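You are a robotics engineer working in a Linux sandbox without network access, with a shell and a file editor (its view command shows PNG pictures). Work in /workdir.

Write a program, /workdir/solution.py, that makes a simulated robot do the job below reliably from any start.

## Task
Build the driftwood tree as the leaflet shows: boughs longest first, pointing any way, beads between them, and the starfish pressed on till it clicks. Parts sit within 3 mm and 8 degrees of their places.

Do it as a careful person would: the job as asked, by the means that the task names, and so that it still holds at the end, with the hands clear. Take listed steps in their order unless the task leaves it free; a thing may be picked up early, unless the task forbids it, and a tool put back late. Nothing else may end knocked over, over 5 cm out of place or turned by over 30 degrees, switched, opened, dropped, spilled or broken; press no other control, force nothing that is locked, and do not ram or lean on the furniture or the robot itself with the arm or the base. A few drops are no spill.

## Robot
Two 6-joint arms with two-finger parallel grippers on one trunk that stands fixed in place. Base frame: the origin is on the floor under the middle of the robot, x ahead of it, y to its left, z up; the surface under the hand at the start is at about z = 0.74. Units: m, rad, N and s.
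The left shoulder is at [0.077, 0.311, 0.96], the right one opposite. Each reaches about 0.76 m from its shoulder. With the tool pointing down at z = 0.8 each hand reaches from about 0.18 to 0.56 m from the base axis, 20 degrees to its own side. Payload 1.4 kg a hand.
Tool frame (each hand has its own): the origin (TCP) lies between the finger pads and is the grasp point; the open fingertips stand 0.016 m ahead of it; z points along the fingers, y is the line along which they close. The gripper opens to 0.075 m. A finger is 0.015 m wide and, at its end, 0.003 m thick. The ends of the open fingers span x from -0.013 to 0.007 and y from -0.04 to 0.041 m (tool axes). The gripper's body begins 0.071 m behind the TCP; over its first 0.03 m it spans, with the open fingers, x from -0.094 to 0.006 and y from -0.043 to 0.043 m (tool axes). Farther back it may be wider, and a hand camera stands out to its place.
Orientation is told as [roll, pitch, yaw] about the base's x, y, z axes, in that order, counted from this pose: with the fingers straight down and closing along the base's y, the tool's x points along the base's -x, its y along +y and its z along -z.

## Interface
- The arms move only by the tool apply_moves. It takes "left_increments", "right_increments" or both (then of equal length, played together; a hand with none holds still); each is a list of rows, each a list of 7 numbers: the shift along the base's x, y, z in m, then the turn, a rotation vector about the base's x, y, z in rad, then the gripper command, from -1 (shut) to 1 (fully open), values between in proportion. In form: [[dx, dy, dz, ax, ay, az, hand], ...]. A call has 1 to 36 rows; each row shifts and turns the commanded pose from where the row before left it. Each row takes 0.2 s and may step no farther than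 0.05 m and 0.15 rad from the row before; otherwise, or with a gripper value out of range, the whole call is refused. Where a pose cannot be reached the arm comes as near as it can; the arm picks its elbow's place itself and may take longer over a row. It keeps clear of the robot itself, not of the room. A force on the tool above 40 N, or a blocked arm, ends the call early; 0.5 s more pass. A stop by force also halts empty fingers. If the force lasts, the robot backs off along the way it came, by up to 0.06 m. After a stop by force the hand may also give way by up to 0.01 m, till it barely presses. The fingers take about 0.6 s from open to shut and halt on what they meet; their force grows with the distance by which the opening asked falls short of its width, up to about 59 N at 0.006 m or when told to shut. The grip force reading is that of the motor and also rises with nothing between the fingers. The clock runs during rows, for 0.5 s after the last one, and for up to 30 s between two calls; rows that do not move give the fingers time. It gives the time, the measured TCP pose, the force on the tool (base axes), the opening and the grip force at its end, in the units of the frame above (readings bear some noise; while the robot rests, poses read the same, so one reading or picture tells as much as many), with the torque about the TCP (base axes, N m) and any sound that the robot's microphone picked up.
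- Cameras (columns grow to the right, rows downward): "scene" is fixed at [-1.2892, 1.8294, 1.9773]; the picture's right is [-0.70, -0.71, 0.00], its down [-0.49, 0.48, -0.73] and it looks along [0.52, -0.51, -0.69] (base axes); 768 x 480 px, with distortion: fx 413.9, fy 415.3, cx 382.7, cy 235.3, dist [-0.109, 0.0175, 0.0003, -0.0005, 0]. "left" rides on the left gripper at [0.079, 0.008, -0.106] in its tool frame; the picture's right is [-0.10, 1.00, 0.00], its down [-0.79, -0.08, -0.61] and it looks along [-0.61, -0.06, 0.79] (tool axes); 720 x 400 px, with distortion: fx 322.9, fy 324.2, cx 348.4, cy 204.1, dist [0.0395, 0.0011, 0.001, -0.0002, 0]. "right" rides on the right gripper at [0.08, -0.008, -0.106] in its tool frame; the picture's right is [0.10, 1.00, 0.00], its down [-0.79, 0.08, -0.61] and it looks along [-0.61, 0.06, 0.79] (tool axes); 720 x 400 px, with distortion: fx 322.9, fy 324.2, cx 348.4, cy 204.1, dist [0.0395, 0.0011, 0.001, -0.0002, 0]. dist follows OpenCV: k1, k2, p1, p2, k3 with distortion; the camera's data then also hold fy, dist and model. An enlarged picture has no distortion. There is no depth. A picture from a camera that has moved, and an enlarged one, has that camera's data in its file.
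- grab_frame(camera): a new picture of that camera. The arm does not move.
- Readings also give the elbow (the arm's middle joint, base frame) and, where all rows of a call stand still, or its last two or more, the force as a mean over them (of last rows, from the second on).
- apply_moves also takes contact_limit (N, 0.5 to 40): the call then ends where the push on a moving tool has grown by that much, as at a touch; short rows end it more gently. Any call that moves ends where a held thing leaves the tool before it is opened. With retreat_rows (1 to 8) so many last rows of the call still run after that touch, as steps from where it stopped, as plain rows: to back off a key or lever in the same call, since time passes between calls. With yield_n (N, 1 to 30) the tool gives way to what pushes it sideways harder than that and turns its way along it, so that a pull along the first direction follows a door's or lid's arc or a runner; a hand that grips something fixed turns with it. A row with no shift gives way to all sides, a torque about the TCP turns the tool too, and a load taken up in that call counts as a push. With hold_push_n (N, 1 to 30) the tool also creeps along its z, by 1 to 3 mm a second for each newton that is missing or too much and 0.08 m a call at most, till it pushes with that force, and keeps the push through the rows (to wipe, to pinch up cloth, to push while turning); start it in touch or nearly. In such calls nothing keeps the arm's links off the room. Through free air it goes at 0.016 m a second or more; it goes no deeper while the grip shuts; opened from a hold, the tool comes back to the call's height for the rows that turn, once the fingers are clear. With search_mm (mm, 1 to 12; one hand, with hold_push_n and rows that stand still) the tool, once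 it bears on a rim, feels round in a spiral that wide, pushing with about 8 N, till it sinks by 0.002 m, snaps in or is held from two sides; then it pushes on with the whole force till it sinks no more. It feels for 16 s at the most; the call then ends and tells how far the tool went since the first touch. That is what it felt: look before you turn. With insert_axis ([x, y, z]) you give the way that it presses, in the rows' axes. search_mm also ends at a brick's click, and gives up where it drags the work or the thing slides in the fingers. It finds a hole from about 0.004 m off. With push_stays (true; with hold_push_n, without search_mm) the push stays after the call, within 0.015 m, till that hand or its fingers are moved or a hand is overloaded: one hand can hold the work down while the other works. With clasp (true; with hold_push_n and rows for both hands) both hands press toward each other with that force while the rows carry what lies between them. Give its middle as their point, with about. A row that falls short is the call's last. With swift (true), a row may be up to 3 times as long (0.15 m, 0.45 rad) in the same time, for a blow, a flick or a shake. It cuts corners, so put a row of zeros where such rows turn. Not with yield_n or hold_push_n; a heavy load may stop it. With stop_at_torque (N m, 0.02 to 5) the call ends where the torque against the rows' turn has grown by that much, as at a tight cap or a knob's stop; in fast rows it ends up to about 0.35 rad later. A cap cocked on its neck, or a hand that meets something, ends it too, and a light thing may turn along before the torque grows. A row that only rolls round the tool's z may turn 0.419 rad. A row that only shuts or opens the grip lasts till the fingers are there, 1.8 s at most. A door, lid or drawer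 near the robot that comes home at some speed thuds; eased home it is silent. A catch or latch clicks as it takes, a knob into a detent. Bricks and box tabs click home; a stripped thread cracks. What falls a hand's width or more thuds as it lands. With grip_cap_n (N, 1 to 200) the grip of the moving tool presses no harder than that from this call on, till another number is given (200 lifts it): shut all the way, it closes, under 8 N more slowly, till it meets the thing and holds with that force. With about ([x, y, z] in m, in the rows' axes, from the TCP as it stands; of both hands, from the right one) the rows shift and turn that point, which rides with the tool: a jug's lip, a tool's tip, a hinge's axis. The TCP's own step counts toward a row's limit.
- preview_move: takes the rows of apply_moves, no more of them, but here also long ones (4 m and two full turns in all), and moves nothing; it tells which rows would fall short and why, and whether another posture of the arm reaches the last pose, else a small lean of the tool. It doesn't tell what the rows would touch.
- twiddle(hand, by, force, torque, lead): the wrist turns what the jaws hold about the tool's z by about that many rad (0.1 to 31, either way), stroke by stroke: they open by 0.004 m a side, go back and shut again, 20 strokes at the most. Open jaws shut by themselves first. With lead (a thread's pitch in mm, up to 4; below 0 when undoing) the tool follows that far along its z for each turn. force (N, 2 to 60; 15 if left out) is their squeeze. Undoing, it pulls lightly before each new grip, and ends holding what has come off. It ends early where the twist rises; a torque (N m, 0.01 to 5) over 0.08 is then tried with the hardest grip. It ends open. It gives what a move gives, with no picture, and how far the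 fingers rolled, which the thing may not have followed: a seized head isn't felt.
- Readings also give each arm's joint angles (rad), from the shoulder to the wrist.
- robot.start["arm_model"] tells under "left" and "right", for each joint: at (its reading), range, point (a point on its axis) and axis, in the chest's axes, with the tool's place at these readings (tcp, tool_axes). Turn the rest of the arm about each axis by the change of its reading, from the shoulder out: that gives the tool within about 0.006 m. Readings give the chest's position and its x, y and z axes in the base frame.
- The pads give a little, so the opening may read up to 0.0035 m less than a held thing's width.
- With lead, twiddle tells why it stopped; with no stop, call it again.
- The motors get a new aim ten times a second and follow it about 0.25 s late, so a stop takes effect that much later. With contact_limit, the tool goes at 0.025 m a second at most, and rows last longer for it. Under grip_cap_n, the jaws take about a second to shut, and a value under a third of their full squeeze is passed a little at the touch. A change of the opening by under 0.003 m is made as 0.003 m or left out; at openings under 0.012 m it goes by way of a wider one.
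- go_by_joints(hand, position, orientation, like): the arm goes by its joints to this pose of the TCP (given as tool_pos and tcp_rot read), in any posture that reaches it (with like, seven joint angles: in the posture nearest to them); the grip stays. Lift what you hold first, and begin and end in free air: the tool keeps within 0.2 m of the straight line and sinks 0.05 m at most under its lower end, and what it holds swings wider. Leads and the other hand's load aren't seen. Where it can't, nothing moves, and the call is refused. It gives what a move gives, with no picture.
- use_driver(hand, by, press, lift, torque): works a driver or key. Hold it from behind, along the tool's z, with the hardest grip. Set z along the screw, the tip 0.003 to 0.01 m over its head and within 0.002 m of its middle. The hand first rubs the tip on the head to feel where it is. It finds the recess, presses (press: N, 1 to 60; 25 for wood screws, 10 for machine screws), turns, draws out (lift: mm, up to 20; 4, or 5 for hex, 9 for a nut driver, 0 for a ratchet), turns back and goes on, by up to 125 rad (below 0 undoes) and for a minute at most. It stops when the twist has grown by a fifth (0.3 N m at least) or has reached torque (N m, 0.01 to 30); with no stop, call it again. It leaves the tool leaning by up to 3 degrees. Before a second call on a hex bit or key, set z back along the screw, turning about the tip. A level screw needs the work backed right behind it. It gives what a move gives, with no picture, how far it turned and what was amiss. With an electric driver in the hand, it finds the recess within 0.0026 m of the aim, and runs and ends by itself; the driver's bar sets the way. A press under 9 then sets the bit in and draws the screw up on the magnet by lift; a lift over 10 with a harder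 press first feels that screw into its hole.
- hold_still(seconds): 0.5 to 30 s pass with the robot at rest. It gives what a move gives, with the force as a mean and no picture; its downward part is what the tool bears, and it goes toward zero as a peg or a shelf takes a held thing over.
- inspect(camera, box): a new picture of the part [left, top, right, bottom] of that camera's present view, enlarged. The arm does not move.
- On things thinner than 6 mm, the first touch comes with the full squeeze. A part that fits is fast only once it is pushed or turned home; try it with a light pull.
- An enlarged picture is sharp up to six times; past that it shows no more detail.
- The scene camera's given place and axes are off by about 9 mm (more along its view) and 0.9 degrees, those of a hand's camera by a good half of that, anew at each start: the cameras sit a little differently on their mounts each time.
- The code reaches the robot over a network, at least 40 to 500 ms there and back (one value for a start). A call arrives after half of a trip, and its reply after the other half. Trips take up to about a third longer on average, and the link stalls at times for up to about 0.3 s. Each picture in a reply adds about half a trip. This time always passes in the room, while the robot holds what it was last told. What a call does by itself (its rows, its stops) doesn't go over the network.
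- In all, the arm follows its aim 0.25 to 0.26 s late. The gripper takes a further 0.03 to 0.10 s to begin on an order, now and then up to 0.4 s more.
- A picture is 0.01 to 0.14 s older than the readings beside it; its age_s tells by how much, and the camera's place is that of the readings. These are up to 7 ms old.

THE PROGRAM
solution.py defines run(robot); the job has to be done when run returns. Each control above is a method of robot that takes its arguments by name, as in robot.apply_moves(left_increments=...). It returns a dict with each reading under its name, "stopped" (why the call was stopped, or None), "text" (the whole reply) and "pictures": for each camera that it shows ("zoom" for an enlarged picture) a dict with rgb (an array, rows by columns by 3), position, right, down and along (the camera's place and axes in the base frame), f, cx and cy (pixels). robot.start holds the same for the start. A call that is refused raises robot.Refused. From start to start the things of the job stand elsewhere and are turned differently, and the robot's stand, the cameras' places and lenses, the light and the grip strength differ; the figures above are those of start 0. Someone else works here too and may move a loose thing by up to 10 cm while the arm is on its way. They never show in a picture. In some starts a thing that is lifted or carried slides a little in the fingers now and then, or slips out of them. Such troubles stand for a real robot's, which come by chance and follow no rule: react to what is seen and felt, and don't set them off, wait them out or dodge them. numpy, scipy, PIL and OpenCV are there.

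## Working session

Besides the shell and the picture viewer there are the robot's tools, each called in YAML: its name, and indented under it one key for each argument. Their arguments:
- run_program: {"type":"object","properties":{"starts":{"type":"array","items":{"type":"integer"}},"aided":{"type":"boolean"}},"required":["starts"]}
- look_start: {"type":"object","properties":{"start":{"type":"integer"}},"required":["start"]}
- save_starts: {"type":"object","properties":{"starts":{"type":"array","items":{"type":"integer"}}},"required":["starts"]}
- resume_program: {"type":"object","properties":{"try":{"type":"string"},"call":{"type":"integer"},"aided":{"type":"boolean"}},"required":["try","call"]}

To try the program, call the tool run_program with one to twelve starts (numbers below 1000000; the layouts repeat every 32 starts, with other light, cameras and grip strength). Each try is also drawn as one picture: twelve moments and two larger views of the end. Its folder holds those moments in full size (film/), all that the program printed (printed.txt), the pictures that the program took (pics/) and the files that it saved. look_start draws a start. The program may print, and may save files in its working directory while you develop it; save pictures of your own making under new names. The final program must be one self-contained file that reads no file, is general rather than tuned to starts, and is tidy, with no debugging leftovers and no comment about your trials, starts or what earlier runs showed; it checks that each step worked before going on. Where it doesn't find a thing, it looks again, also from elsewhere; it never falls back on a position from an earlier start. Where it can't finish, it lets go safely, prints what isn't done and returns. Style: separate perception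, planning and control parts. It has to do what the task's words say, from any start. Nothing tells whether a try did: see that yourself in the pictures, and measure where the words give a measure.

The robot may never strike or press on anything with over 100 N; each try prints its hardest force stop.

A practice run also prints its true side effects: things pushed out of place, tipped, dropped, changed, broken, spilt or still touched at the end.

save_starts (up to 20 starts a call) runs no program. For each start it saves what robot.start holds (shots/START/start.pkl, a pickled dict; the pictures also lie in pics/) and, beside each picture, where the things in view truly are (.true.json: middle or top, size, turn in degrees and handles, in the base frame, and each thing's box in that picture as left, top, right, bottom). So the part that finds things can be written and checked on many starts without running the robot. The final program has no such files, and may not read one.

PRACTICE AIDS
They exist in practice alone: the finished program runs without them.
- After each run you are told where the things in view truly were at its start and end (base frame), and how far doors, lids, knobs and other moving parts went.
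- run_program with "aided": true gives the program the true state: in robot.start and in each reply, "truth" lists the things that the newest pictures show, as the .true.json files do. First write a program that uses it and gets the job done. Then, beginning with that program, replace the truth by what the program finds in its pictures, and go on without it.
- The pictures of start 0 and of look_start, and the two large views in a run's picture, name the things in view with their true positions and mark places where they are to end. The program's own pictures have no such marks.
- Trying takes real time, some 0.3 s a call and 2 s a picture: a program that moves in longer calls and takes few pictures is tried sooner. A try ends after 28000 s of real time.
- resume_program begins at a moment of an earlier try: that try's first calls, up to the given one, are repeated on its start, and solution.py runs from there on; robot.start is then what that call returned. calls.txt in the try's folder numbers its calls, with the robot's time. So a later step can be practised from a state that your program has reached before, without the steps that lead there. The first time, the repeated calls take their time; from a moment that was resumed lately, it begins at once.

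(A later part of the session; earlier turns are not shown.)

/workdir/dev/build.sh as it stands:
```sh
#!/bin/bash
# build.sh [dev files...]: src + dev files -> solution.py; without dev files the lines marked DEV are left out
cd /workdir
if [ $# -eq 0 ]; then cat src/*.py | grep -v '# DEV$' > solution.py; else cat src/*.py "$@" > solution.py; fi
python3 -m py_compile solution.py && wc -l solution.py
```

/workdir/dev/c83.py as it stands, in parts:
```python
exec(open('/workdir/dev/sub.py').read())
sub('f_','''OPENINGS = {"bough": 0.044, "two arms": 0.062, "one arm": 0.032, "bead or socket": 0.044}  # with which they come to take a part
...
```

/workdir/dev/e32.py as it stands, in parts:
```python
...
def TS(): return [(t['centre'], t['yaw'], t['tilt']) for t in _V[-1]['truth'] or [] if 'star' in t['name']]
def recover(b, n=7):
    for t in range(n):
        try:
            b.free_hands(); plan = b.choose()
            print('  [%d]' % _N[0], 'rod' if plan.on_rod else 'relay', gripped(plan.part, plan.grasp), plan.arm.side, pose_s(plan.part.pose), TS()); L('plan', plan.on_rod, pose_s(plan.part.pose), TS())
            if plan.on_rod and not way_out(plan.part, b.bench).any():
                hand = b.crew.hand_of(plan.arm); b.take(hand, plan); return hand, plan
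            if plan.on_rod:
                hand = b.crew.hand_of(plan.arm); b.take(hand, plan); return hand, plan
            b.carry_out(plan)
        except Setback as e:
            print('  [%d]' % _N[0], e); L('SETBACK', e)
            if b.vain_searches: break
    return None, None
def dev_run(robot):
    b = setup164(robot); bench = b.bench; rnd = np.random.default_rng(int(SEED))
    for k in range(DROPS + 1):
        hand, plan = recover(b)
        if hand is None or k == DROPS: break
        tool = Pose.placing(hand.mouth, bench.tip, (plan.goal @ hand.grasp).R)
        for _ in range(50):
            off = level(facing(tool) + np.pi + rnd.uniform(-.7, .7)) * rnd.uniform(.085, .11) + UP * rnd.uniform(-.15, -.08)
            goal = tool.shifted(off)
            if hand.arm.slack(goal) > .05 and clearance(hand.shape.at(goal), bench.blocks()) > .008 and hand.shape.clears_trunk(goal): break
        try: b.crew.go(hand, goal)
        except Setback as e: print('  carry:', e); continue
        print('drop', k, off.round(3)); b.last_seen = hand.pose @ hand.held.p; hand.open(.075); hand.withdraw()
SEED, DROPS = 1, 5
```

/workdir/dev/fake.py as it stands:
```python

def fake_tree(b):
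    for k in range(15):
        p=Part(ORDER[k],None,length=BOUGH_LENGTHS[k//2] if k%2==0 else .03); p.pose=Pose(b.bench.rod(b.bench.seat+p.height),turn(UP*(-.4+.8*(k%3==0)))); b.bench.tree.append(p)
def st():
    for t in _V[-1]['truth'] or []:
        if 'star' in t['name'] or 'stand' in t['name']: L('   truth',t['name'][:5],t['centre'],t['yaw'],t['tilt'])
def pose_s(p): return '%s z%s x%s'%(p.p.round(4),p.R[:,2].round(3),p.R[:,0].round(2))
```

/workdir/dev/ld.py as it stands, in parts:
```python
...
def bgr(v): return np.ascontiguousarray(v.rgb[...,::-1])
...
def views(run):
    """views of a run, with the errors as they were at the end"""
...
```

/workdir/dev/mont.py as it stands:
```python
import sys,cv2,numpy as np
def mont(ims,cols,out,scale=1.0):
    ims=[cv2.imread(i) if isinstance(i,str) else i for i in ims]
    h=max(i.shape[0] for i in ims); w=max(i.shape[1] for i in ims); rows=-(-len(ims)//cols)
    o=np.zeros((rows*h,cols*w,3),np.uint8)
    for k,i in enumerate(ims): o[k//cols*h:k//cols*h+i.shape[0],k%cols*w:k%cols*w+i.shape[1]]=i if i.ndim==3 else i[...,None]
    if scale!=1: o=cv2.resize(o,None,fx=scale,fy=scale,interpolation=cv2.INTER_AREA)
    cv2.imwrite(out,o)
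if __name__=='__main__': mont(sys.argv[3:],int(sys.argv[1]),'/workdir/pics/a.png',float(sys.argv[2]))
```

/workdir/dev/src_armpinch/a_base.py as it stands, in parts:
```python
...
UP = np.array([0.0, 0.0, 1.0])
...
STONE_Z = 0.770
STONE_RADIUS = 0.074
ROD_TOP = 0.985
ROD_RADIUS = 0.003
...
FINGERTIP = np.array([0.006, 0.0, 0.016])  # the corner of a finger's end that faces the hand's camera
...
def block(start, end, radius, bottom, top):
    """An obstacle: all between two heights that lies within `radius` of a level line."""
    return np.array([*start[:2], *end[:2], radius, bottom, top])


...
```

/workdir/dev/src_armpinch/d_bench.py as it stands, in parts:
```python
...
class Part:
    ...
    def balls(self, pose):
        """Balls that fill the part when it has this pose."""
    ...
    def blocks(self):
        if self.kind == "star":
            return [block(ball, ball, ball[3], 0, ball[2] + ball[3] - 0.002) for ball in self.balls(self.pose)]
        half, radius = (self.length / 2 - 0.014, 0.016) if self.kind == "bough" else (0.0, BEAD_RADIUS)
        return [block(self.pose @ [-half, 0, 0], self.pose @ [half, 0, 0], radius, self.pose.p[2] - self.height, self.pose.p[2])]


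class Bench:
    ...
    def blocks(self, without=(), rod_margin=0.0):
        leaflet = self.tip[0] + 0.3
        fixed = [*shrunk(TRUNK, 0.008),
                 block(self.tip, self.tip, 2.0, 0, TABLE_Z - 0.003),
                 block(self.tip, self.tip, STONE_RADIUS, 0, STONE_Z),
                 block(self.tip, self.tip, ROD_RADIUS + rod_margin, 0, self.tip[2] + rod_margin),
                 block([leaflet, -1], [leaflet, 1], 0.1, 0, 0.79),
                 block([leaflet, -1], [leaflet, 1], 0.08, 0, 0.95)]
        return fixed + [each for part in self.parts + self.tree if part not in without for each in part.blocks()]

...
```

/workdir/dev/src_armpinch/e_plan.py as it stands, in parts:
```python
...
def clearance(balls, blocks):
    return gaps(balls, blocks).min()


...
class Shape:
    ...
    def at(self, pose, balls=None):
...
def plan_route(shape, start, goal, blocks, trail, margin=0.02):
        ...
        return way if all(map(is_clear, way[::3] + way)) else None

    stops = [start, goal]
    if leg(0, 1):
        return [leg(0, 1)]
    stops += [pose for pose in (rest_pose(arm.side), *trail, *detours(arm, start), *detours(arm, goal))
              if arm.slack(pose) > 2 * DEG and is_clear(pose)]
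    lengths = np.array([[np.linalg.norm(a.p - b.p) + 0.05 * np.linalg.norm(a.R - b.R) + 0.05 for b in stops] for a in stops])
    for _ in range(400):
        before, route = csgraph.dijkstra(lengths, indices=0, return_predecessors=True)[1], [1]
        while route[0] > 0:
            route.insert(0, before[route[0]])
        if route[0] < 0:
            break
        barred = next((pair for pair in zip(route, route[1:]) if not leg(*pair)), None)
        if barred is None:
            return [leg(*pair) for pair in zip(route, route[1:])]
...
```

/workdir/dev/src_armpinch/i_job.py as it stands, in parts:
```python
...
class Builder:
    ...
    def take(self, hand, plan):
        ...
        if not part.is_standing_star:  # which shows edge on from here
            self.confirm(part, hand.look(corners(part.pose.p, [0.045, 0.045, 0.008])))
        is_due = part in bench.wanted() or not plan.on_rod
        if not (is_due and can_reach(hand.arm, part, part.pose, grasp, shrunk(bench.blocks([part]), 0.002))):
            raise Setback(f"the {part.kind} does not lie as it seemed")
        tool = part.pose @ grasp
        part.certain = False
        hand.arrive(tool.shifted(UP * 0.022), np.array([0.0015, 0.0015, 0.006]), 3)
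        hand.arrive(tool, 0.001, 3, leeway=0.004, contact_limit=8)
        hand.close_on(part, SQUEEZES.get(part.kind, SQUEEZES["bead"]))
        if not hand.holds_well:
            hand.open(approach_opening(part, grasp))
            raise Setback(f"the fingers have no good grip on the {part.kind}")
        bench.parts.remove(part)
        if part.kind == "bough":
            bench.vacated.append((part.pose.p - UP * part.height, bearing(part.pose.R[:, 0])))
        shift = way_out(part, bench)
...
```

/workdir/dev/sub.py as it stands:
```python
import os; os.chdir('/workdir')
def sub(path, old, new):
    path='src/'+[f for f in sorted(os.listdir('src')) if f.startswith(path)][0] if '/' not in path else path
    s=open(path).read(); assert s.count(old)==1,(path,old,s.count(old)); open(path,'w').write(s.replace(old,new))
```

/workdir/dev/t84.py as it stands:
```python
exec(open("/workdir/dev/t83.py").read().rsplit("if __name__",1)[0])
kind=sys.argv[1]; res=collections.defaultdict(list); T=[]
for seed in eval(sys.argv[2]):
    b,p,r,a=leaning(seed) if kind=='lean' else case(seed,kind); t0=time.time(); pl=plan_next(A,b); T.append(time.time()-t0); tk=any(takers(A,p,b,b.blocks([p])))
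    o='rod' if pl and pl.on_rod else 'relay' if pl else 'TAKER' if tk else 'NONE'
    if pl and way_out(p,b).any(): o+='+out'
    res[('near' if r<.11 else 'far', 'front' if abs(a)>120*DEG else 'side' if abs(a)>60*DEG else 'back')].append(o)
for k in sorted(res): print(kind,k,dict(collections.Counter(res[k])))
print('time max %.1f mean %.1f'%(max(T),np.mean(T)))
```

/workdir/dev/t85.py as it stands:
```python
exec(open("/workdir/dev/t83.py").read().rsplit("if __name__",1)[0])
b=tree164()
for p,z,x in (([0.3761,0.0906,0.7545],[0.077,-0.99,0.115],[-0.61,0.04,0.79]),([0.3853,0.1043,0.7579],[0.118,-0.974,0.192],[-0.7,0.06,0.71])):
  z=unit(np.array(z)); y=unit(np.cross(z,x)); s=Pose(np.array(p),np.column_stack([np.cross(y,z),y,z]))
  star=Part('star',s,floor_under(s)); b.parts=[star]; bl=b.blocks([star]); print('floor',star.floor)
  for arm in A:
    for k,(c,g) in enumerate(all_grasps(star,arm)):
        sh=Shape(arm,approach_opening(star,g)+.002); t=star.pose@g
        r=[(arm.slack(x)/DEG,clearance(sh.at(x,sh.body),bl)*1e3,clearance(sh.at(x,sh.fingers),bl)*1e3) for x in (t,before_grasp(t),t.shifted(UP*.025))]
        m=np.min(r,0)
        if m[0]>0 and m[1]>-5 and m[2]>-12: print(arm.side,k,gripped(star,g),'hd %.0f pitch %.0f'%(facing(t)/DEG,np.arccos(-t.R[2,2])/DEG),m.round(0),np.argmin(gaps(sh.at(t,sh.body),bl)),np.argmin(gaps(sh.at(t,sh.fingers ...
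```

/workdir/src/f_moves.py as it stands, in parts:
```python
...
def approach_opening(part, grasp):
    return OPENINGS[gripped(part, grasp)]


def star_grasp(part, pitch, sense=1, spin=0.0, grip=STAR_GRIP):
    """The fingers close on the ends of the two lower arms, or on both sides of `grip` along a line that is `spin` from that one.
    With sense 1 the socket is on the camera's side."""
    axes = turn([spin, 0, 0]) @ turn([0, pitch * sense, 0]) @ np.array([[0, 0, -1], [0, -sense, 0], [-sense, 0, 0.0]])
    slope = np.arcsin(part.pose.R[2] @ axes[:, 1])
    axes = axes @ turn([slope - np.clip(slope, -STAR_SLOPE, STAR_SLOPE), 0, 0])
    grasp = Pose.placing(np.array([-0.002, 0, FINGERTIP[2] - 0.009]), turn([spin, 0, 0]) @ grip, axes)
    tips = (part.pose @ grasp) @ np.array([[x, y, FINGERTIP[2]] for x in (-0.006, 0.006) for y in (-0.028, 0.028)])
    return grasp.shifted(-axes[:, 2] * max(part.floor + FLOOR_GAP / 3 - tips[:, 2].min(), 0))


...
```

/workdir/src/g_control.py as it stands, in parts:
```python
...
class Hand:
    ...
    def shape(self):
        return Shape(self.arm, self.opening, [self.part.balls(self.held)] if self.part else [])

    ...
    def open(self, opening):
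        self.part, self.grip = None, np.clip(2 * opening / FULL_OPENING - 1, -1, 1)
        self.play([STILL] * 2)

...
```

View /workdir/pics/a.png

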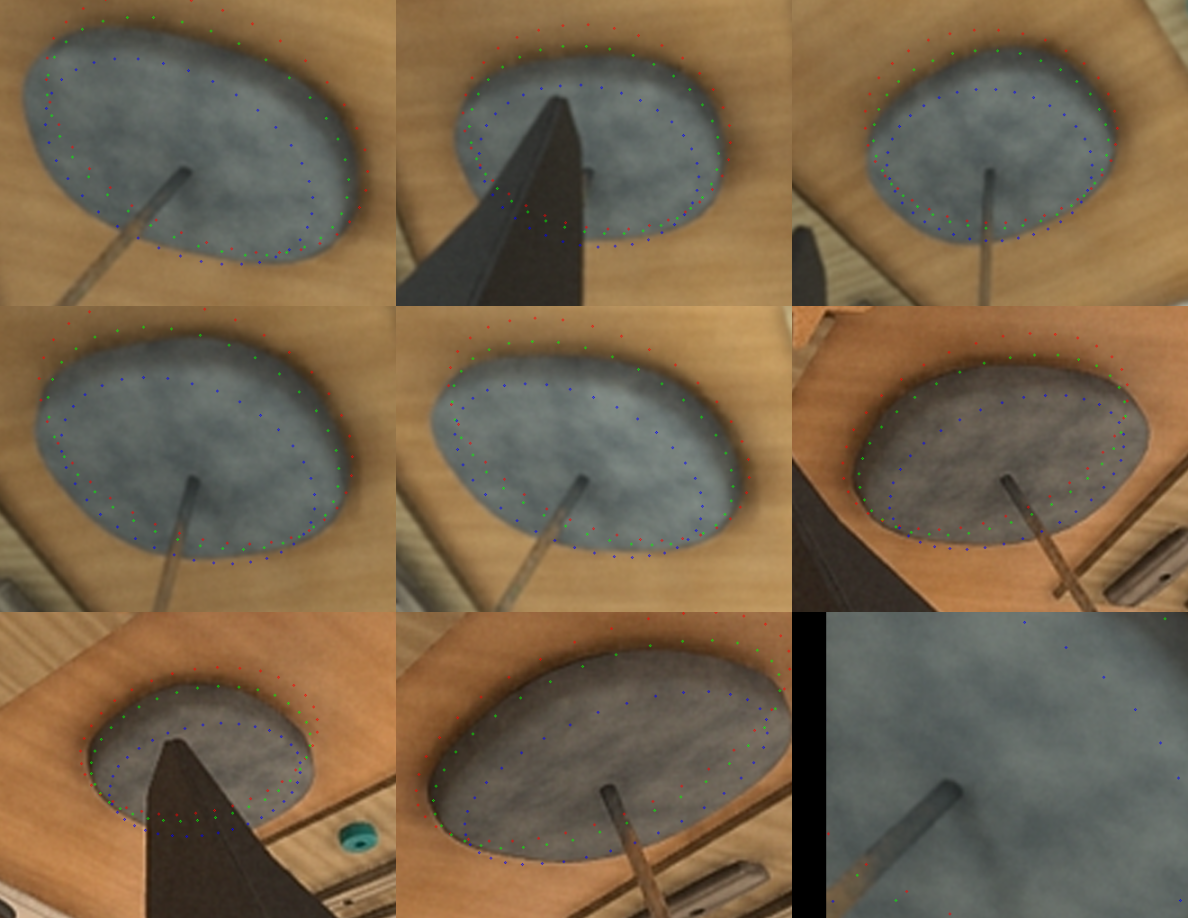

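```bash
cd /workdir && cat > dev/c84.py <<'EOF'
exec(open('/workdir/dev/sub.py').read())
sub('a_','STONE_RADIUS = 0.074\n','STONE_RADII = (0.058, 0.074)  # it is oval\n')
sub('d_','''        leaflet = self.tip[0] + 0.3
''','''        """What is in the way. The stone cannot reach farther out than a part that lies against it."""
        leaflet = self.tip[0] + 0.3
        room = [np.linalg.norm(ball[:2] - self.tip[:2]) - ball[3] for part in without for ball in part.balls(part.pose)]
''')
sub('d_','block(self.tip, self.tip, STONE_RADIUS, 0, STONE_Z)','block(self.tip, self.tip, np.clip(min(room, default=np.inf), *STONE_RADII), 0, STONE_Z)')
EOF
python3 dev/c84.py; python3 dev/t85.py | grep -v False
export OMP_NUM_THREADS=1; (python3 dev/t84.py star "range(160)") > /tmp/a.txt 2>&1 & (python3 dev/t84.py lean "range(160)") > /tmp/b.txt 2>&1; wait; cat /tmp/a.txt /tmp/b.txt
```

```text
floor 0.74
left 25 star lengthwise hd 22 pitch 47 [34. 16.  0.] 3 3 depth 6.2 True
right 25 star lengthwise hd 22 pitch 47 [50. 20.  0.] 3 3 depth 6.2 True
floor 0.74
left 21 star lengthwise hd -6 pitch 45 [32. 16.  4.] 3 3 depth 7.5 True
right 16 star lengthwise hd 174 pitch 45 [5. 6. 5.] 3 3 depth 9.0 True
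right 21 star lengthwise hd -6 pitch 45 [47. 16.  4.] 3 3 depth 7.5 True
star ('far', 'back') {'relay+out': 4, 'NONE': 17, 'relay': 12, 'rod': 1, 'TAKER': 1}
star ('far', 'front') {'relay': 24, 'rod': 6, 'relay+out': 4}
star ('far', 'side') {'relay': 40, 'rod': 7, 'NONE': 1}
star ('near', 'back') {'NONE': 9, 'relay': 3}
star ('near', 'front') {'relay': 8, 'relay+out': 6, 'NONE': 1}
star ('near', 'side') {'relay': 14, 'NONE': 1, 'relay+out': 1}
time max 2.1 mean 0.4
lean ('near', 'back') {'NONE': 46, 'relay+out': 5, 'TAKER': 2}
lean ('near', 'front') {'relay+out': 37, 'TAKER': 2, 'rod': 4, 'rod+out': 7, 'NONE': 8, 'relay': 3}
lean ('near', 'side') {'relay': 22, 'rod': 8, 'relay+out': 11, 'NONE': 3, 'rod+out': 2}
time max 2.5 mean 0.3
```

```bash
cd /workdir && sed -i 's/^SEED, DROPS = .*/SEED, DROPS = 1, 3/; s/def recover(b, n=7)/def recover(b, n=5)/' dev/e32.py && dev/build.sh dev/fake.py dev/e32.py dev/log.py
```

```text
2489 solution.py
```

resume_program:
  try: "067_start164"
  call: 515
  aided: true

```text
start 164: the program ran to its end; ended at 1838 s after 156 calls; force stops 0; side effects: tree star is still touched; picture: runs/071_start164/film.png
truly, at the start (base frame, m): driftwood bough middle [0.481, -0.242, 0.755], turned -4.0 degrees; teal glass bead middle [0.443, 0.245, 0.754], turned -117.0 degrees; driftwood bough middle [0.469, 0.421, 0.755], turned -4.0 degrees; teal glass bead middle [0.405, -0.183, 0.754], turned 31.0 degrees; driftwood bough middle [0.492, 0.305, 0.755], turned -1.0 degrees; teal glass bead middle [0.365, 0.36, 0.754], turned -136.0 degrees; driftwood bough middle [0.529, -0.132, 0.755], turned -4.0 degrees; green glass bead middle [0.409, -0.118, 0.754], turned -96.0 degrees; driftwood bough middle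 [0.532, -0.19, 0.755], turned -8.0 degrees; green glass bead middle [0.371, 0.309, 0.754], turned -92.0 degrees; driftwood bough middle [0.522, 0.362, 0.755], turned -1.0 degrees; white glass bead middle [0.432, 0.365, 0.754], turned -92.0 degrees; driftwood bough middle [0.562, -0.077, 0.755], turned -4.0 degrees; white glass bead middle [0.393, 0.251, 0.754], turned -92.0 degrees; driftwood bough middle [0.535, 0.245, 0.755], turned -4.0 degrees; starfish topper middle [0.364, -0.046, 0.751], turned 98.0 degrees
truly, at the end (base frame, m): driftwood bough middle [0.458, 0.095, 0.777], turned 47.0 degrees; teal glass bead middle [0.458, 0.094, 0.816], turned -138.0 degrees; driftwood bough middle [0.457, 0.095, 0.803], turned -26.0 degrees; teal glass bead middle [0.458, 0.094, 0.841], turned 63.0 degrees; driftwood bough middle [0.458, 0.095, 0.829], turned -28.0 degrees; teal glass bead middle [0.458, 0.095, 0.79], turned -175.0 degrees; driftwood bough middle [0.458, 0.095, 0.854], turned 42.0 degrees; green glass bead middle [0.458, 0.096, 0.893], turned -72.0 degrees; driftwood bough middle [0.458, 0.096, 0.88], turned 45.0 degrees; green glass bead middle [0.459, 0.095, 0.867], turned -121.0 degrees; driftwood bough middle [0.459, 0.095, 0.906], turned -25.0 degrees; white glass bead middle [0.458, 0.095, 0.945], turned -134.0 degrees; driftwood bough middle [0.458, 0.095, 0.932], turned -20.0 degrees; white glass bead middle [0.458, 0.096, 0.919], turned -110.0 degrees; driftwood bough middle [0.458, 0.095, 0.958], turned -26.0 degrees; starfish topper middle [0.285, 0.033, 0.799], turned 98.0 degrees
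  [75] relay star lengthwise left [0.3763 0.0901 0.7542] z[ 0.062 -0.988  0.142] x[-0.62  0.07  0.78] [([0.38, 0.092, 0.754], 10.0, 85)]
  [82] the left hand was stopped on its way
  [89] relay star lengthwise left [0.3759 0.0903 0.7544] z[ 0.071 -0.989  0.129] x[-0.61  0.06  0.79] [([0.38, 0.092, 0.754], 9.0, 85)]
  [97] the left hand was stopped on its way
  [104] relay star lengthwise right [0.376  0.0902 0.7543] z[ 0.063 -0.989  0.135] x[-0.61  0.07  0.79] [([0.38, 0.091, 0.754], 9.0, 85)]
  [129] rod star across left [0.2801 0.0352 0.7476] z[ 0.964  0.149 -0.222] x[0.2  0.17 0.97] [([0.284, 0.034, 0.748], 101.0, 104)]
  carry: the left hand has no free way
  [157] rod star across left [0.28   0.036  0.7471] z[ 0.965  0.133 -0.225] x[0.2  0.17 0.96] [([0.284, 0.035, 0.748], 101.0, 104)]
  carry: the left hand has no free way
  [181] rod star across right [0.282  0.0359 0.7466] z[ 0.968  0.113 -0.226] x[0.2  0.19 0.96] [([0.286, 0.035, 0.748], 100.0, 104)]
  carry: the right hand has no free way
  [209] rod star across right [0.2841 0.0369 0.7471] z[ 0.968  0.106 -0.226] x[0.21 0.16 0.96] [([0.288, 0.036, 0.748], 99.0, 104)]
```

```bash
cd /workdir; sed -n '/plan False/,$p' runs/071_start164/log.txt | grep -v "hint\|pic" | cut -c1-215 | sed -n '4,9p;18,22p;30,50p'
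```

```text
[78]   refit 0.72 miss 0.2
[79]  mv l 13 _send/_travel/reach d [ 26.2  39.4 -46. ] p [0.3591, 0.0859, 0.8307] F [0.7, -0.1, -0.2] w 0.0748 0.0
[80]   refit 0.79 miss 0.9
[81]  mv l 12 _send/arrive d [ 16.9   6.3 -37.9] p [0.3761, 0.0929, 0.795] F [0.5, 0.4, -0.5] w 0.0748 0.0
[82]  mv l 9 _send/arrive d [ -0.9  -1.3 -24.2] p [0.376, 0.0924, 0.7784] F [-1.3, 0.2, 1.3] w 0.0748 0.0 stopped in row 8 (left hand): the force on the tool changed by as much as was asked; the commanded pose now l
[82] SETBACK the left hand was stopped on its way
[93]  mv l 13 _send/_travel/reach d [ 25.9  36.1 -46.9] p [0.359, 0.0843, 0.8305] F [0.4, -0.8, 0.0] w 0.0748 0.1
[94]   refit 0.78 miss 0.4
[95]  mv l 12 _send/arrive d [ 16.3   7.1 -37.6] p [0.3764, 0.0907, 0.7961] F [-0.2, 0.0, 1.1] w 0.0748 0.2
[96]  mv l 5 _send/arrive d [-1.7  0.8 -0.2] p [0.3736, 0.0921, 0.7937] F [0.4, 0.0, -0.7] w 0.0748 0.1
[97]  mv l 9 _send/arrive d [  1.   -1.2 -22.9] p [0.3733, 0.0931, 0.7767] F [0.1, 0.3, -0.2] w 0.0748 0.2 stopped in row 8 (left hand): the force on the tool changed by as much as was asked; the commanded pose now 
[106]  mv l 21 _send/_travel/reach d [-55.6 315.3 180.2] p [0.2755, 0.3869, 1.0309] F [0.1, -0.3, -0.8] w 0.0748 0.0
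[107]  mv r 28 _send/_travel/reach d [  47.4  455.9 -144.7] p [0.3265, 0.0766, 0.8882] F [0.4, 0.2, 0.2] w 0.075 0.1
[108]   refit 0.73 miss 2.0
[109]  mv r 14 _send/_travel/reach d [ 39.   18.  -65.2] p [0.3652, 0.0966, 0.8224] F [0.6, 0.5, 0.3] w 0.075 0.1
[110]   refit 0.74 miss 1.0
[111]  mv r 12 _send/arrive d [ 16.    6.2 -37.7] p [0.38, 0.1028, 0.7852] F [0.0, -0.1, 0.2] w 0.075 0.1
[112]  mv r 9 _send/arrive d [  0.3   0.9 -21.8] p [0.3803, 0.104, 0.7679] F [-1.3, -1.0, 2.7] w 0.0748 0.1
[113]  mv r 5 _send/arrive d [-0.  -0.3 -4.5] p [0.3806, 0.104, 0.7678] F [-2.2, -2.6, 4.1] w 0.0748 0.0
[114]  mv r 5 _send/arrive d [-0.3 -0.3 -4.4] p [0.3805, 0.104, 0.7676] F [-2.1, -2.4, 6.5] w 0.0745 0.0
[115]  mv r 2 _send/close_on/take/carry_out d [0. 0. 0.] p [0.3814, 0.1037, 0.7668] F [-3.9, -1.3, 5.6] w 0.0549 12.9
[115] way out [-0.03   -0.0013 -0.    ]
[116]  mv r 10 _send/take d [-29.9  -1.6  10.2] p [0.3603, 0.1046, 0.7699] F [0.9, -1.5, 2.3] w 0.0526 9.4
[117]  mv r 14 _send/take d [ 0.7 -1.  59.4] p [0.3515, 0.0972, 0.817] F [0.4, 0.8, -0.1] w 0.0524 9.6
[118]  mv r 26 _send/_travel/reach d [-85.7 -72.8  10.6] p [0.2652, 0.0283, 0.8316] F [-0.1, 1.0, -1.1] w 0.0512 9.2
[119]  mv r 13 _send/arrive d [  0.1  -3.3 -48.4] p [0.2654, 0.025, 0.7847] F [0.4, -0.4, 0.2] w 0.0512 10.0
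[120]  mv r 8 _send/set_down d [ -0.2   0.3 -18.2] p [0.2651, 0.0253, 0.7713] F [0.5, -0.2, -0.3] w 0.0512 9.8 stopped in row 7 (right hand): the force on the tool changed by as much as was asked; the commanded pose
[121]  mv r 2 _send/open/lay_down/carry_out d [0. 0. 0.] p [0.2656, 0.025, 0.7713] F [-0.4, 0.4, 0.6] w 0.0742 0.1
[122]  mv r 14 _send/lay_down d [  3.5 -15.6  58.9] p [0.2673, 0.0086, 0.8275] F [0.8, 1.0, -0.9] w 0.0742 0.0
[123]  mv r 26 _send/_travel/reach d [  10.8 -387.5  199. ] p [0.2809, -0.3787, 1.0285] F [0.6, -0.8, 0.1] w 0.0742 0.1
[124]  mv l 29 _send/_travel/reach d [ -19.  -385.3 -194.8] p [0.2571, 0.0019, 0.8381] F [0.0, 0.4, 0.0] w 0.0748 0.0
[126]  mv l 14 _send/_travel/reach d [-5.6 34.1 -3.3] p [0.2501, 0.0359, 0.8326] F [0.3, 0.3, -0.5] w 0.0748 0.0
```

```bash
cd /workdir && cat > dev/c85.py <<'EOF'
exec(open('/workdir/dev/sub.py').read())
sub('f_','''    tips = (part.pose @ grasp) @ np.array([[x, y, FINGERTIP[2]] for x in (-0.006, 0.006) for y in (-0.028, 0.028)])
''','''    half = approach_opening(part, grasp) / 2 - 0.003
    tips = (part.pose @ grasp) @ np.array([[x, y, FINGERTIP[2]] for x in (-0.006, 0.006) for y in (-half, half)])
''')
sub('i_','leeway=0.004, contact_limit=8)','leeway=0.004 if plan.on_rod else 0.008, contact_limit=8)')
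EOF
python3 dev/c85.py
python3 - <<'EOF'
s=open('/workdir/dev/e32.py').read()
s=s.replace("range(50)","range(400)").replace("rnd.uniform(.085, .11) + UP * rnd.uniform(-.15, -.08)","rnd.uniform(.04, .1) + UP * rnd.uniform(-.15, .01)").replace("clearance(hand.shape.at(goal), bench.blocks()) > .008","clearance(hand.shape.at(goal), bench.blocks()) > .012").replace("SEED, DROPS = 1, 3","SEED, DROPS = 2, 5")
open('/workdir/dev/e32.py','w').write(s)
EOF
dev/build.sh dev/fake.py dev/e32.py dev/log.py
```

```text
2490 solution.py
```

resume_program:
  try: "067_start164"
  call: 515
  aided: true

```text
start 164: the program ran to its end; ended at 2201 s after 272 calls; force stops 0; side effects: none; picture: runs/072_start164/film.png
truly, at the start (base frame, m): driftwood bough middle [0.481, -0.242, 0.755], turned -4.0 degrees; teal glass bead middle [0.443, 0.245, 0.754], turned -117.0 degrees; driftwood bough middle [0.469, 0.421, 0.755], turned -4.0 degrees; teal glass bead middle [0.405, -0.183, 0.754], turned 31.0 degrees; driftwood bough middle [0.492, 0.305, 0.755], turned -1.0 degrees; teal glass bead middle [0.365, 0.36, 0.754], turned -136.0 degrees; driftwood bough middle [0.529, -0.132, 0.755], turned -4.0 degrees; green glass bead middle [0.409, -0.118, 0.754], turned -96.0 degrees; driftwood bough middle [0.532, -0.19, 0.755], turned -8.0 degrees; green glass bead middle [0.371, 0.309, 0.754], turned -92.0 degrees; driftwood bough middle [0.522, 0.362, 0.755], turned -1.0 degrees; white glass bead middle [0.432, 0.365, 0.754], turned -92.0 degrees; driftwood bough middle [0.562, -0.077, 0.755], turned -4.0 degrees; white glass bead middle [0.393, 0.251, 0.754], turned -92.0 degrees; driftwood bough middle [0.535, 0.245, 0.755], turned -4.0 degrees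; starfish topper middle [0.364, -0.046, 0.751], turned 98.0 degrees
truly, at the end (base frame, m): driftwood bough middle [0.458, 0.095, 0.777], turned 47.0 degrees; teal glass bead middle [0.458, 0.094, 0.816], turned -135.0 degrees; driftwood bough middle [0.458, 0.094, 0.803], turned -28.0 degrees; teal glass bead middle [0.458, 0.095, 0.841], turned 76.0 degrees; driftwood bough middle [0.458, 0.095, 0.829], turned -14.0 degrees; teal glass bead middle [0.458, 0.095, 0.79], turned -177.0 degrees; driftwood bough middle [0.458, 0.095, 0.854], turned 52.0 degrees; green glass bead middle [0.458, 0.096, 0.893], turned -58.0 degrees; driftwood bough middle [0.458, 0.096, 0.88], turned 58.0 degrees; green glass bead middle [0.458, 0.095, 0.867], turned -109.0 degrees; driftwood bough middle [0.459, 0.095, 0.906], turned -13.0 degrees; white glass bead middle [0.459, 0.095, 0.945], turned -122.0 degrees; driftwood bough middle [0.459, 0.095, 0.932], turned -9.0 degrees; white glass bead middle [0.459, 0.095, 0.919], turned -99.0 degrees; driftwood bough middle [0.459, 0.095, 0.958], turned -14.0 degrees; starfish topper middle [0.382, 0.074, 0.763], turned 114.0 degrees
  [75] relay star lengthwise left [0.3763 0.0896 0.7541] z[ 0.078 -0.989  0.127] x[-0.59  0.06  0.8 ] [([0.38, 0.092, 0.754], 10.0, 85)]
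  [100] rod star across right [ 0.2553 -0.1017  0.748 ] z[-0.571  0.785 -0.238] x[-0.01  0.29  0.96] [([0.262, -0.103, 0.748], -144.0, 104)]
drop 0 [-0.046 -0.035 -0.02 ]
  [223] rod star across right [0.2874 0.0175 0.747 ] z[-0.909  0.362 -0.206] x[-0.1   0.29  0.95] [([0.294, 0.016, 0.748], -111.0, 104)]
drop 1 [-0.07  -0.03  -0.033]
  [251] relay star across left [0.3824 0.0632 0.7531] z[ 0.984 -0.008  0.177] x[-0.14  0.56  0.82] [([0.381, 0.067, 0.762], 117.0, 71)]
  [258] the left hand was stopped on its way
  [265] relay star across right [0.3779 0.0665 0.7613] z[0.946 0.049 0.321] x[-0.31  0.47  0.83] [([0.381, 0.067, 0.762], 117.0, 71)]
  [277] the fingers have no good grip on the star
  [285] rod star across right [0.3762 0.0762 0.7612] z[0.943 0.064 0.327] x[-0.3  -0.3   0.91] [([0.379, 0.076, 0.762], 117.0, 71)]
  [297] the fingers have no good grip on the star
  [305] rod star across right [0.3761 0.0747 0.763 ] z[0.934 0.003 0.356] x[-0.22  0.8   0.56] [([0.38, 0.076, 0.763], 115.0, 70)]
  [319] the fingers have no good grip on the star
  [327] relay star across left [0.3771 0.0771 0.7607] z[0.954 0.027 0.298] x[-0.22 -0.6   0.77] [([0.38, 0.078, 0.763], 112.0, 71)]
  [338] the fingers have no good grip on the star
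```

```bash
cd /workdir; cat > /tmp/v.py <<'EOF'
exec(open('/workdir/dev/ld.py').read())
V=views('072_start164')
for v in V: print(v.n,v.call,v.side[0],v.who[1][:6],v.who[2][:6],end=' | ')
ims=[bgr(v) for v in V if 244<v.call<304][:15]
mont(ims,3,'/workdir/pics/a.png',.6)
EOF
python3 /tmp/v.py; echo; awk -F'[][]' '$2>=105 && $2<=223' runs/072_start164/log.txt | grep "hint\|SETB" | cut -c1-120 | head -30; grep "close_on" runs/072_start164/log.txt | cut -c1-200
```

```text
0 69 l search choose | 1 71 l look_d _place | 2 73 l look_d _place | 3 75 l look_d _place | 4 78 l look_d look_b | 5 80 l carry_ recove | 6 96 r look_d _place | 7 98 r look_d _place | 8 100 r look_d _place | 9 103 r look_d look_b | 10 105 r recove dev_ru | 11 119 l search choose | 12 121 l look_d _place | 13 123 l look_d _place | 14 125 l look_d _place | 15 127 l look_d _place | 16 129 l look_d _place | 17 132 r look_d _place | 18 134 r look_d _place | 19 136 r look_d _place | 20 138 r look_d _place | 21 140 r look_d _place | 22 143 l look_d _place | 23 145 l look_d _place | 24 147 l look_d _place | 25 150 r look_d _place | 26 152 r look_d _place | 27 154 r look_d _place | 28 157 l search choose | 29 159 l look_d _place | 30 161 l look_d _place | 31 163 l look_d _place | 32 165 l look_d _place | 33 167 l look_d _place | 34 170 r look_d _place | 35 172 r look_d _place | 36 174 r look_d _place | 37 176 r look_d _place | 38 178 r look_d _place | 39 181 l look_d _place | 40 183 l look_d _place | 41 185 l look_d _place | 42 188 r look_d _place | 43 190 r look_d _place | 44 192 r look_d _place | 45 195 l search choose | 46 197 l look_d _place | 47 199 l look_d _place | 48 201 l look_d _place | 49 203 l look_d _place | 50 205 l look_d _place | 51 208 r look_d _place | 52 210 r look_d _place | 53 212 r look_d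 _place | 54 214 r look_d _place | 55 216 r look_d _place | 56 219 l look_d _place | 57 221 l look_d _place | 58 223 l look_d _place | 59 227 r look_d look_b | 60 229 r recove dev_ru | 61 243 l search choose | 62 245 l search choose | 63 247 l look_d _place | 64 249 l look_d _place | 65 251 l look_d _place | 66 254 l look_d look_b | 67 256 l carry_ recove | 68 261 l look_d _place | 69 263 l look_d _place | 70 265 l look_d _place | 71 269 r look_d look_b | 72 271 r carry_ recove | 73 281 l look_d _place | 74 283 l look_d _place | 75 285 l look_d _place | 76 289 r look_d look_b | 77 291 r recove dev_ru | 78 301 l look_d _place | 79 303 l look_d _place | 80 305 l look_d _place | 81 309 r look_d look_b | 82 311 r recove dev_ru | 83 323 l look_d _place | 84 325 l look_d _place | 85 327 l look_d _place | 86 330 l look_d look_b | 87 332 l carry_ recove | 
[119]   hint 0.34 [ 0.4037 -0.0097  0.754 ] False fit 0.40 [ 0.4052 -0.0129  0.7485] [-0.98 -0.14  0.11]
[119]   hint 0.36 [0.4457 0.0963 0.781 ] True fit 0.12 [0.4483 0.0828 0.7982] [-0. -0.  1.]
[119]   hint 0.25 [0.4137 0.0083 0.781 ] True fit 0.43 [0.4064 0.0173 0.7861] [0. 0. 1.]
[147]   hint 0.32 [ 0.4364 -0.0107  0.754 ] False fit 0.30 [ 0.4375 -0.011   0.7499] [-0.05 -1.   -0.03]
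[147]   hint 0.32 [ 0.4104 -0.0047  0.754 ] False fit 0.37 [ 0.4093 -0.0131  0.744 ] [-0.92 -0.38 -0.12]
[147]   hint 0.31 [0.4024 0.0293 0.754 ] False fit 0.37 [0.415  0.0339 0.7697] [-0.89 -0.45  0.02]
[147]   hint 0.32 [ 0.4364 -0.0107  0.754 ] False fit 0.33 [ 0.4337 -0.0156  0.7433] [-0.14 -0.97 -0.19]
[147]   hint 0.32 [ 0.4104 -0.0047  0.754 ] False fit 0.37 [0.4173 0.0135 0.7578] [-0.94  0.05  0.34]
[147]   hint 0.32 [ 0.4364 -0.0107  0.754 ] False fit 0.38 [ 0.4374 -0.0111  0.7501] [-0.06 -1.   -0.03]
[147]   hint 0.32 [ 0.4104 -0.0047  0.754 ] False fit 0.37 [ 0.4185 -0.0072  0.7534] [-0.1  -0.98 -0.18]
[147]   hint 0.31 [0.4024 0.0293 0.754 ] False fit 0.37 [0.4064 0.0462 0.7766] [-0.6  -0.8  -0.03]
[147]   hint 0.26 [ 0.4004 -0.0107  0.781 ] True fit 0.38 [ 0.3955 -0.0144  0.773 ] [0. 0. 1.]
[147]   hint 0.31 [0.4024 0.0293 0.754 ] False fit 0.35 [0.4142 0.0351 0.7707] [-0.9  -0.44  0.04]
[147]   hint 0.26 [ 0.4004 -0.0107  0.781 ] True fit 0.40 [ 0.3842 -0.01    0.7856] [ 0. -0.  1.]
[154]   hint 0.28 [0.3904 0.0393 0.754 ] False fit 0.39 [0.3993 0.0621 0.7564] [-0.02  0.91 -0.42]
[154]   hint 0.26 [0.4204 0.0673 0.781 ] True fit 0.47 [0.4204 0.0661 0.7681] [0. 0. 1.]
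[154]   hint 0.28 [0.3904 0.0393 0.754 ] False fit 0.42 [0.4042 0.0494 0.7624] [-0.69 -0.53 -0.5 ]
[154]   hint 0.29 [0.4204 0.0673 0.781 ] True fit 0.47 [0.4197 0.0678 0.7704] [0. 0. 1.]
[154]   hint 0.28 [0.3884 0.0253 0.781 ] True fit 0.41 [0.3924 0.0516 0.7958] [0. 0. 1.]
[154]   hint 0.25 [ 0.4444 -0.0307  0.781 ] True fit 0.40 [ 0.4271 -0.0379  0.7777] [0. 0. 1.]
[154]   hint 0.28 [0.3904 0.0393 0.754 ] False fit 0.43 [0.4072 0.0342 0.7678] [-0.78 -0.23  0.58]
[154]   hint 0.29 [0.4064 0.0213 0.781 ] True fit 0.40 [0.4109 0.03   0.7946] [0. 0. 1.]
[154]   hint 0.29 [0.4204 0.0673 0.781 ] True fit 0.47 [0.4193 0.0622 0.7702] [ 0. -0.  1.]
[154]   hint 0.25 [0.4024 0.0273 0.781 ] True fit 0.42 [0.4133 0.0373 0.787 ] [0. 0. 1.]
[157]   hint 0.35 [ 0.402 -0.01   0.754] False fit 0.40 [ 0.4065 -0.0146  0.747 ] [-0.92 -0.32 -0.21]
[157]   hint 0.31 [0.466 0.092 0.781] True fit 0.42 [0.4517 0.1001 0.7794] [0. 0. 1.]
[157]   hint 0.30 [0.504 0.088 0.781] True fit 0.40 [0.5101 0.0816 0.7724] [-0.  0.  1.]
[157]   hint 0.27 [0.404 0.01  0.781] True fit 0.45 [0.4052 0.0133 0.7837] [0. 0. 1.]
[185]   hint 0.32 [ 0.4152 -0.0107  0.754 ] False fit 0.32 [ 0.4162 -0.0101  0.7493] [-0.11 -0.99 -0.1 ]
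[185]   hint 0.30 [0.4032 0.0253 0.754 ] False fit 0.35 [0.4072 0.0362 0.7696] [-0.85 -0.41  0.34]
[84]  mv l 2 _send/close_on/take/carry_out d [0. 0. 0.] p [0.3736, 0.0906, 0.777] F [-0.4, 0.6, 2.3] w 0.0529 9.1
[111]  mv r 2 _send/close_on/take/recover d [0. 0. 0.] p [0.2764, -0.1226, 0.7635] F [0.5, 0.1, 2.8] w 0.0423 13.7
[235]  mv r 2 _send/close_on/take/recover d [0. 0. 0.] p [0.3157, 0.0111, 0.7658] F [-0.7, -1.2, 1.6] w 0.0423 11.2
[276]  mv r 2 _send/close_on/take/carry_out d [0. 0. 0.] p [0.3549, 0.0737, 0.7643] F [-0.7, 1.5, 3.5] w 0.023 14.4
[296]  mv r 2 _send/close_on/take/recover d [0. 0. 0.] p [0.3526, 0.0676, 0.7683] F [-0.6, -1.5, 0.3] w 0.0235 14.2
[318]  mv r 2 _send/close_on/take/recover d [0. 0. 0.] p [0.3481, 0.08, 0.774] F [0.4, 1.4, 0.9] w 0.0216 14.5
[337]  mv l 2 _send/close_on/take/carry_out d [0. 0. 0.] p [0.349, 0.055, 0.7672] F [-0.6, -0.7, 4.4] w 0.0258 11.3
```

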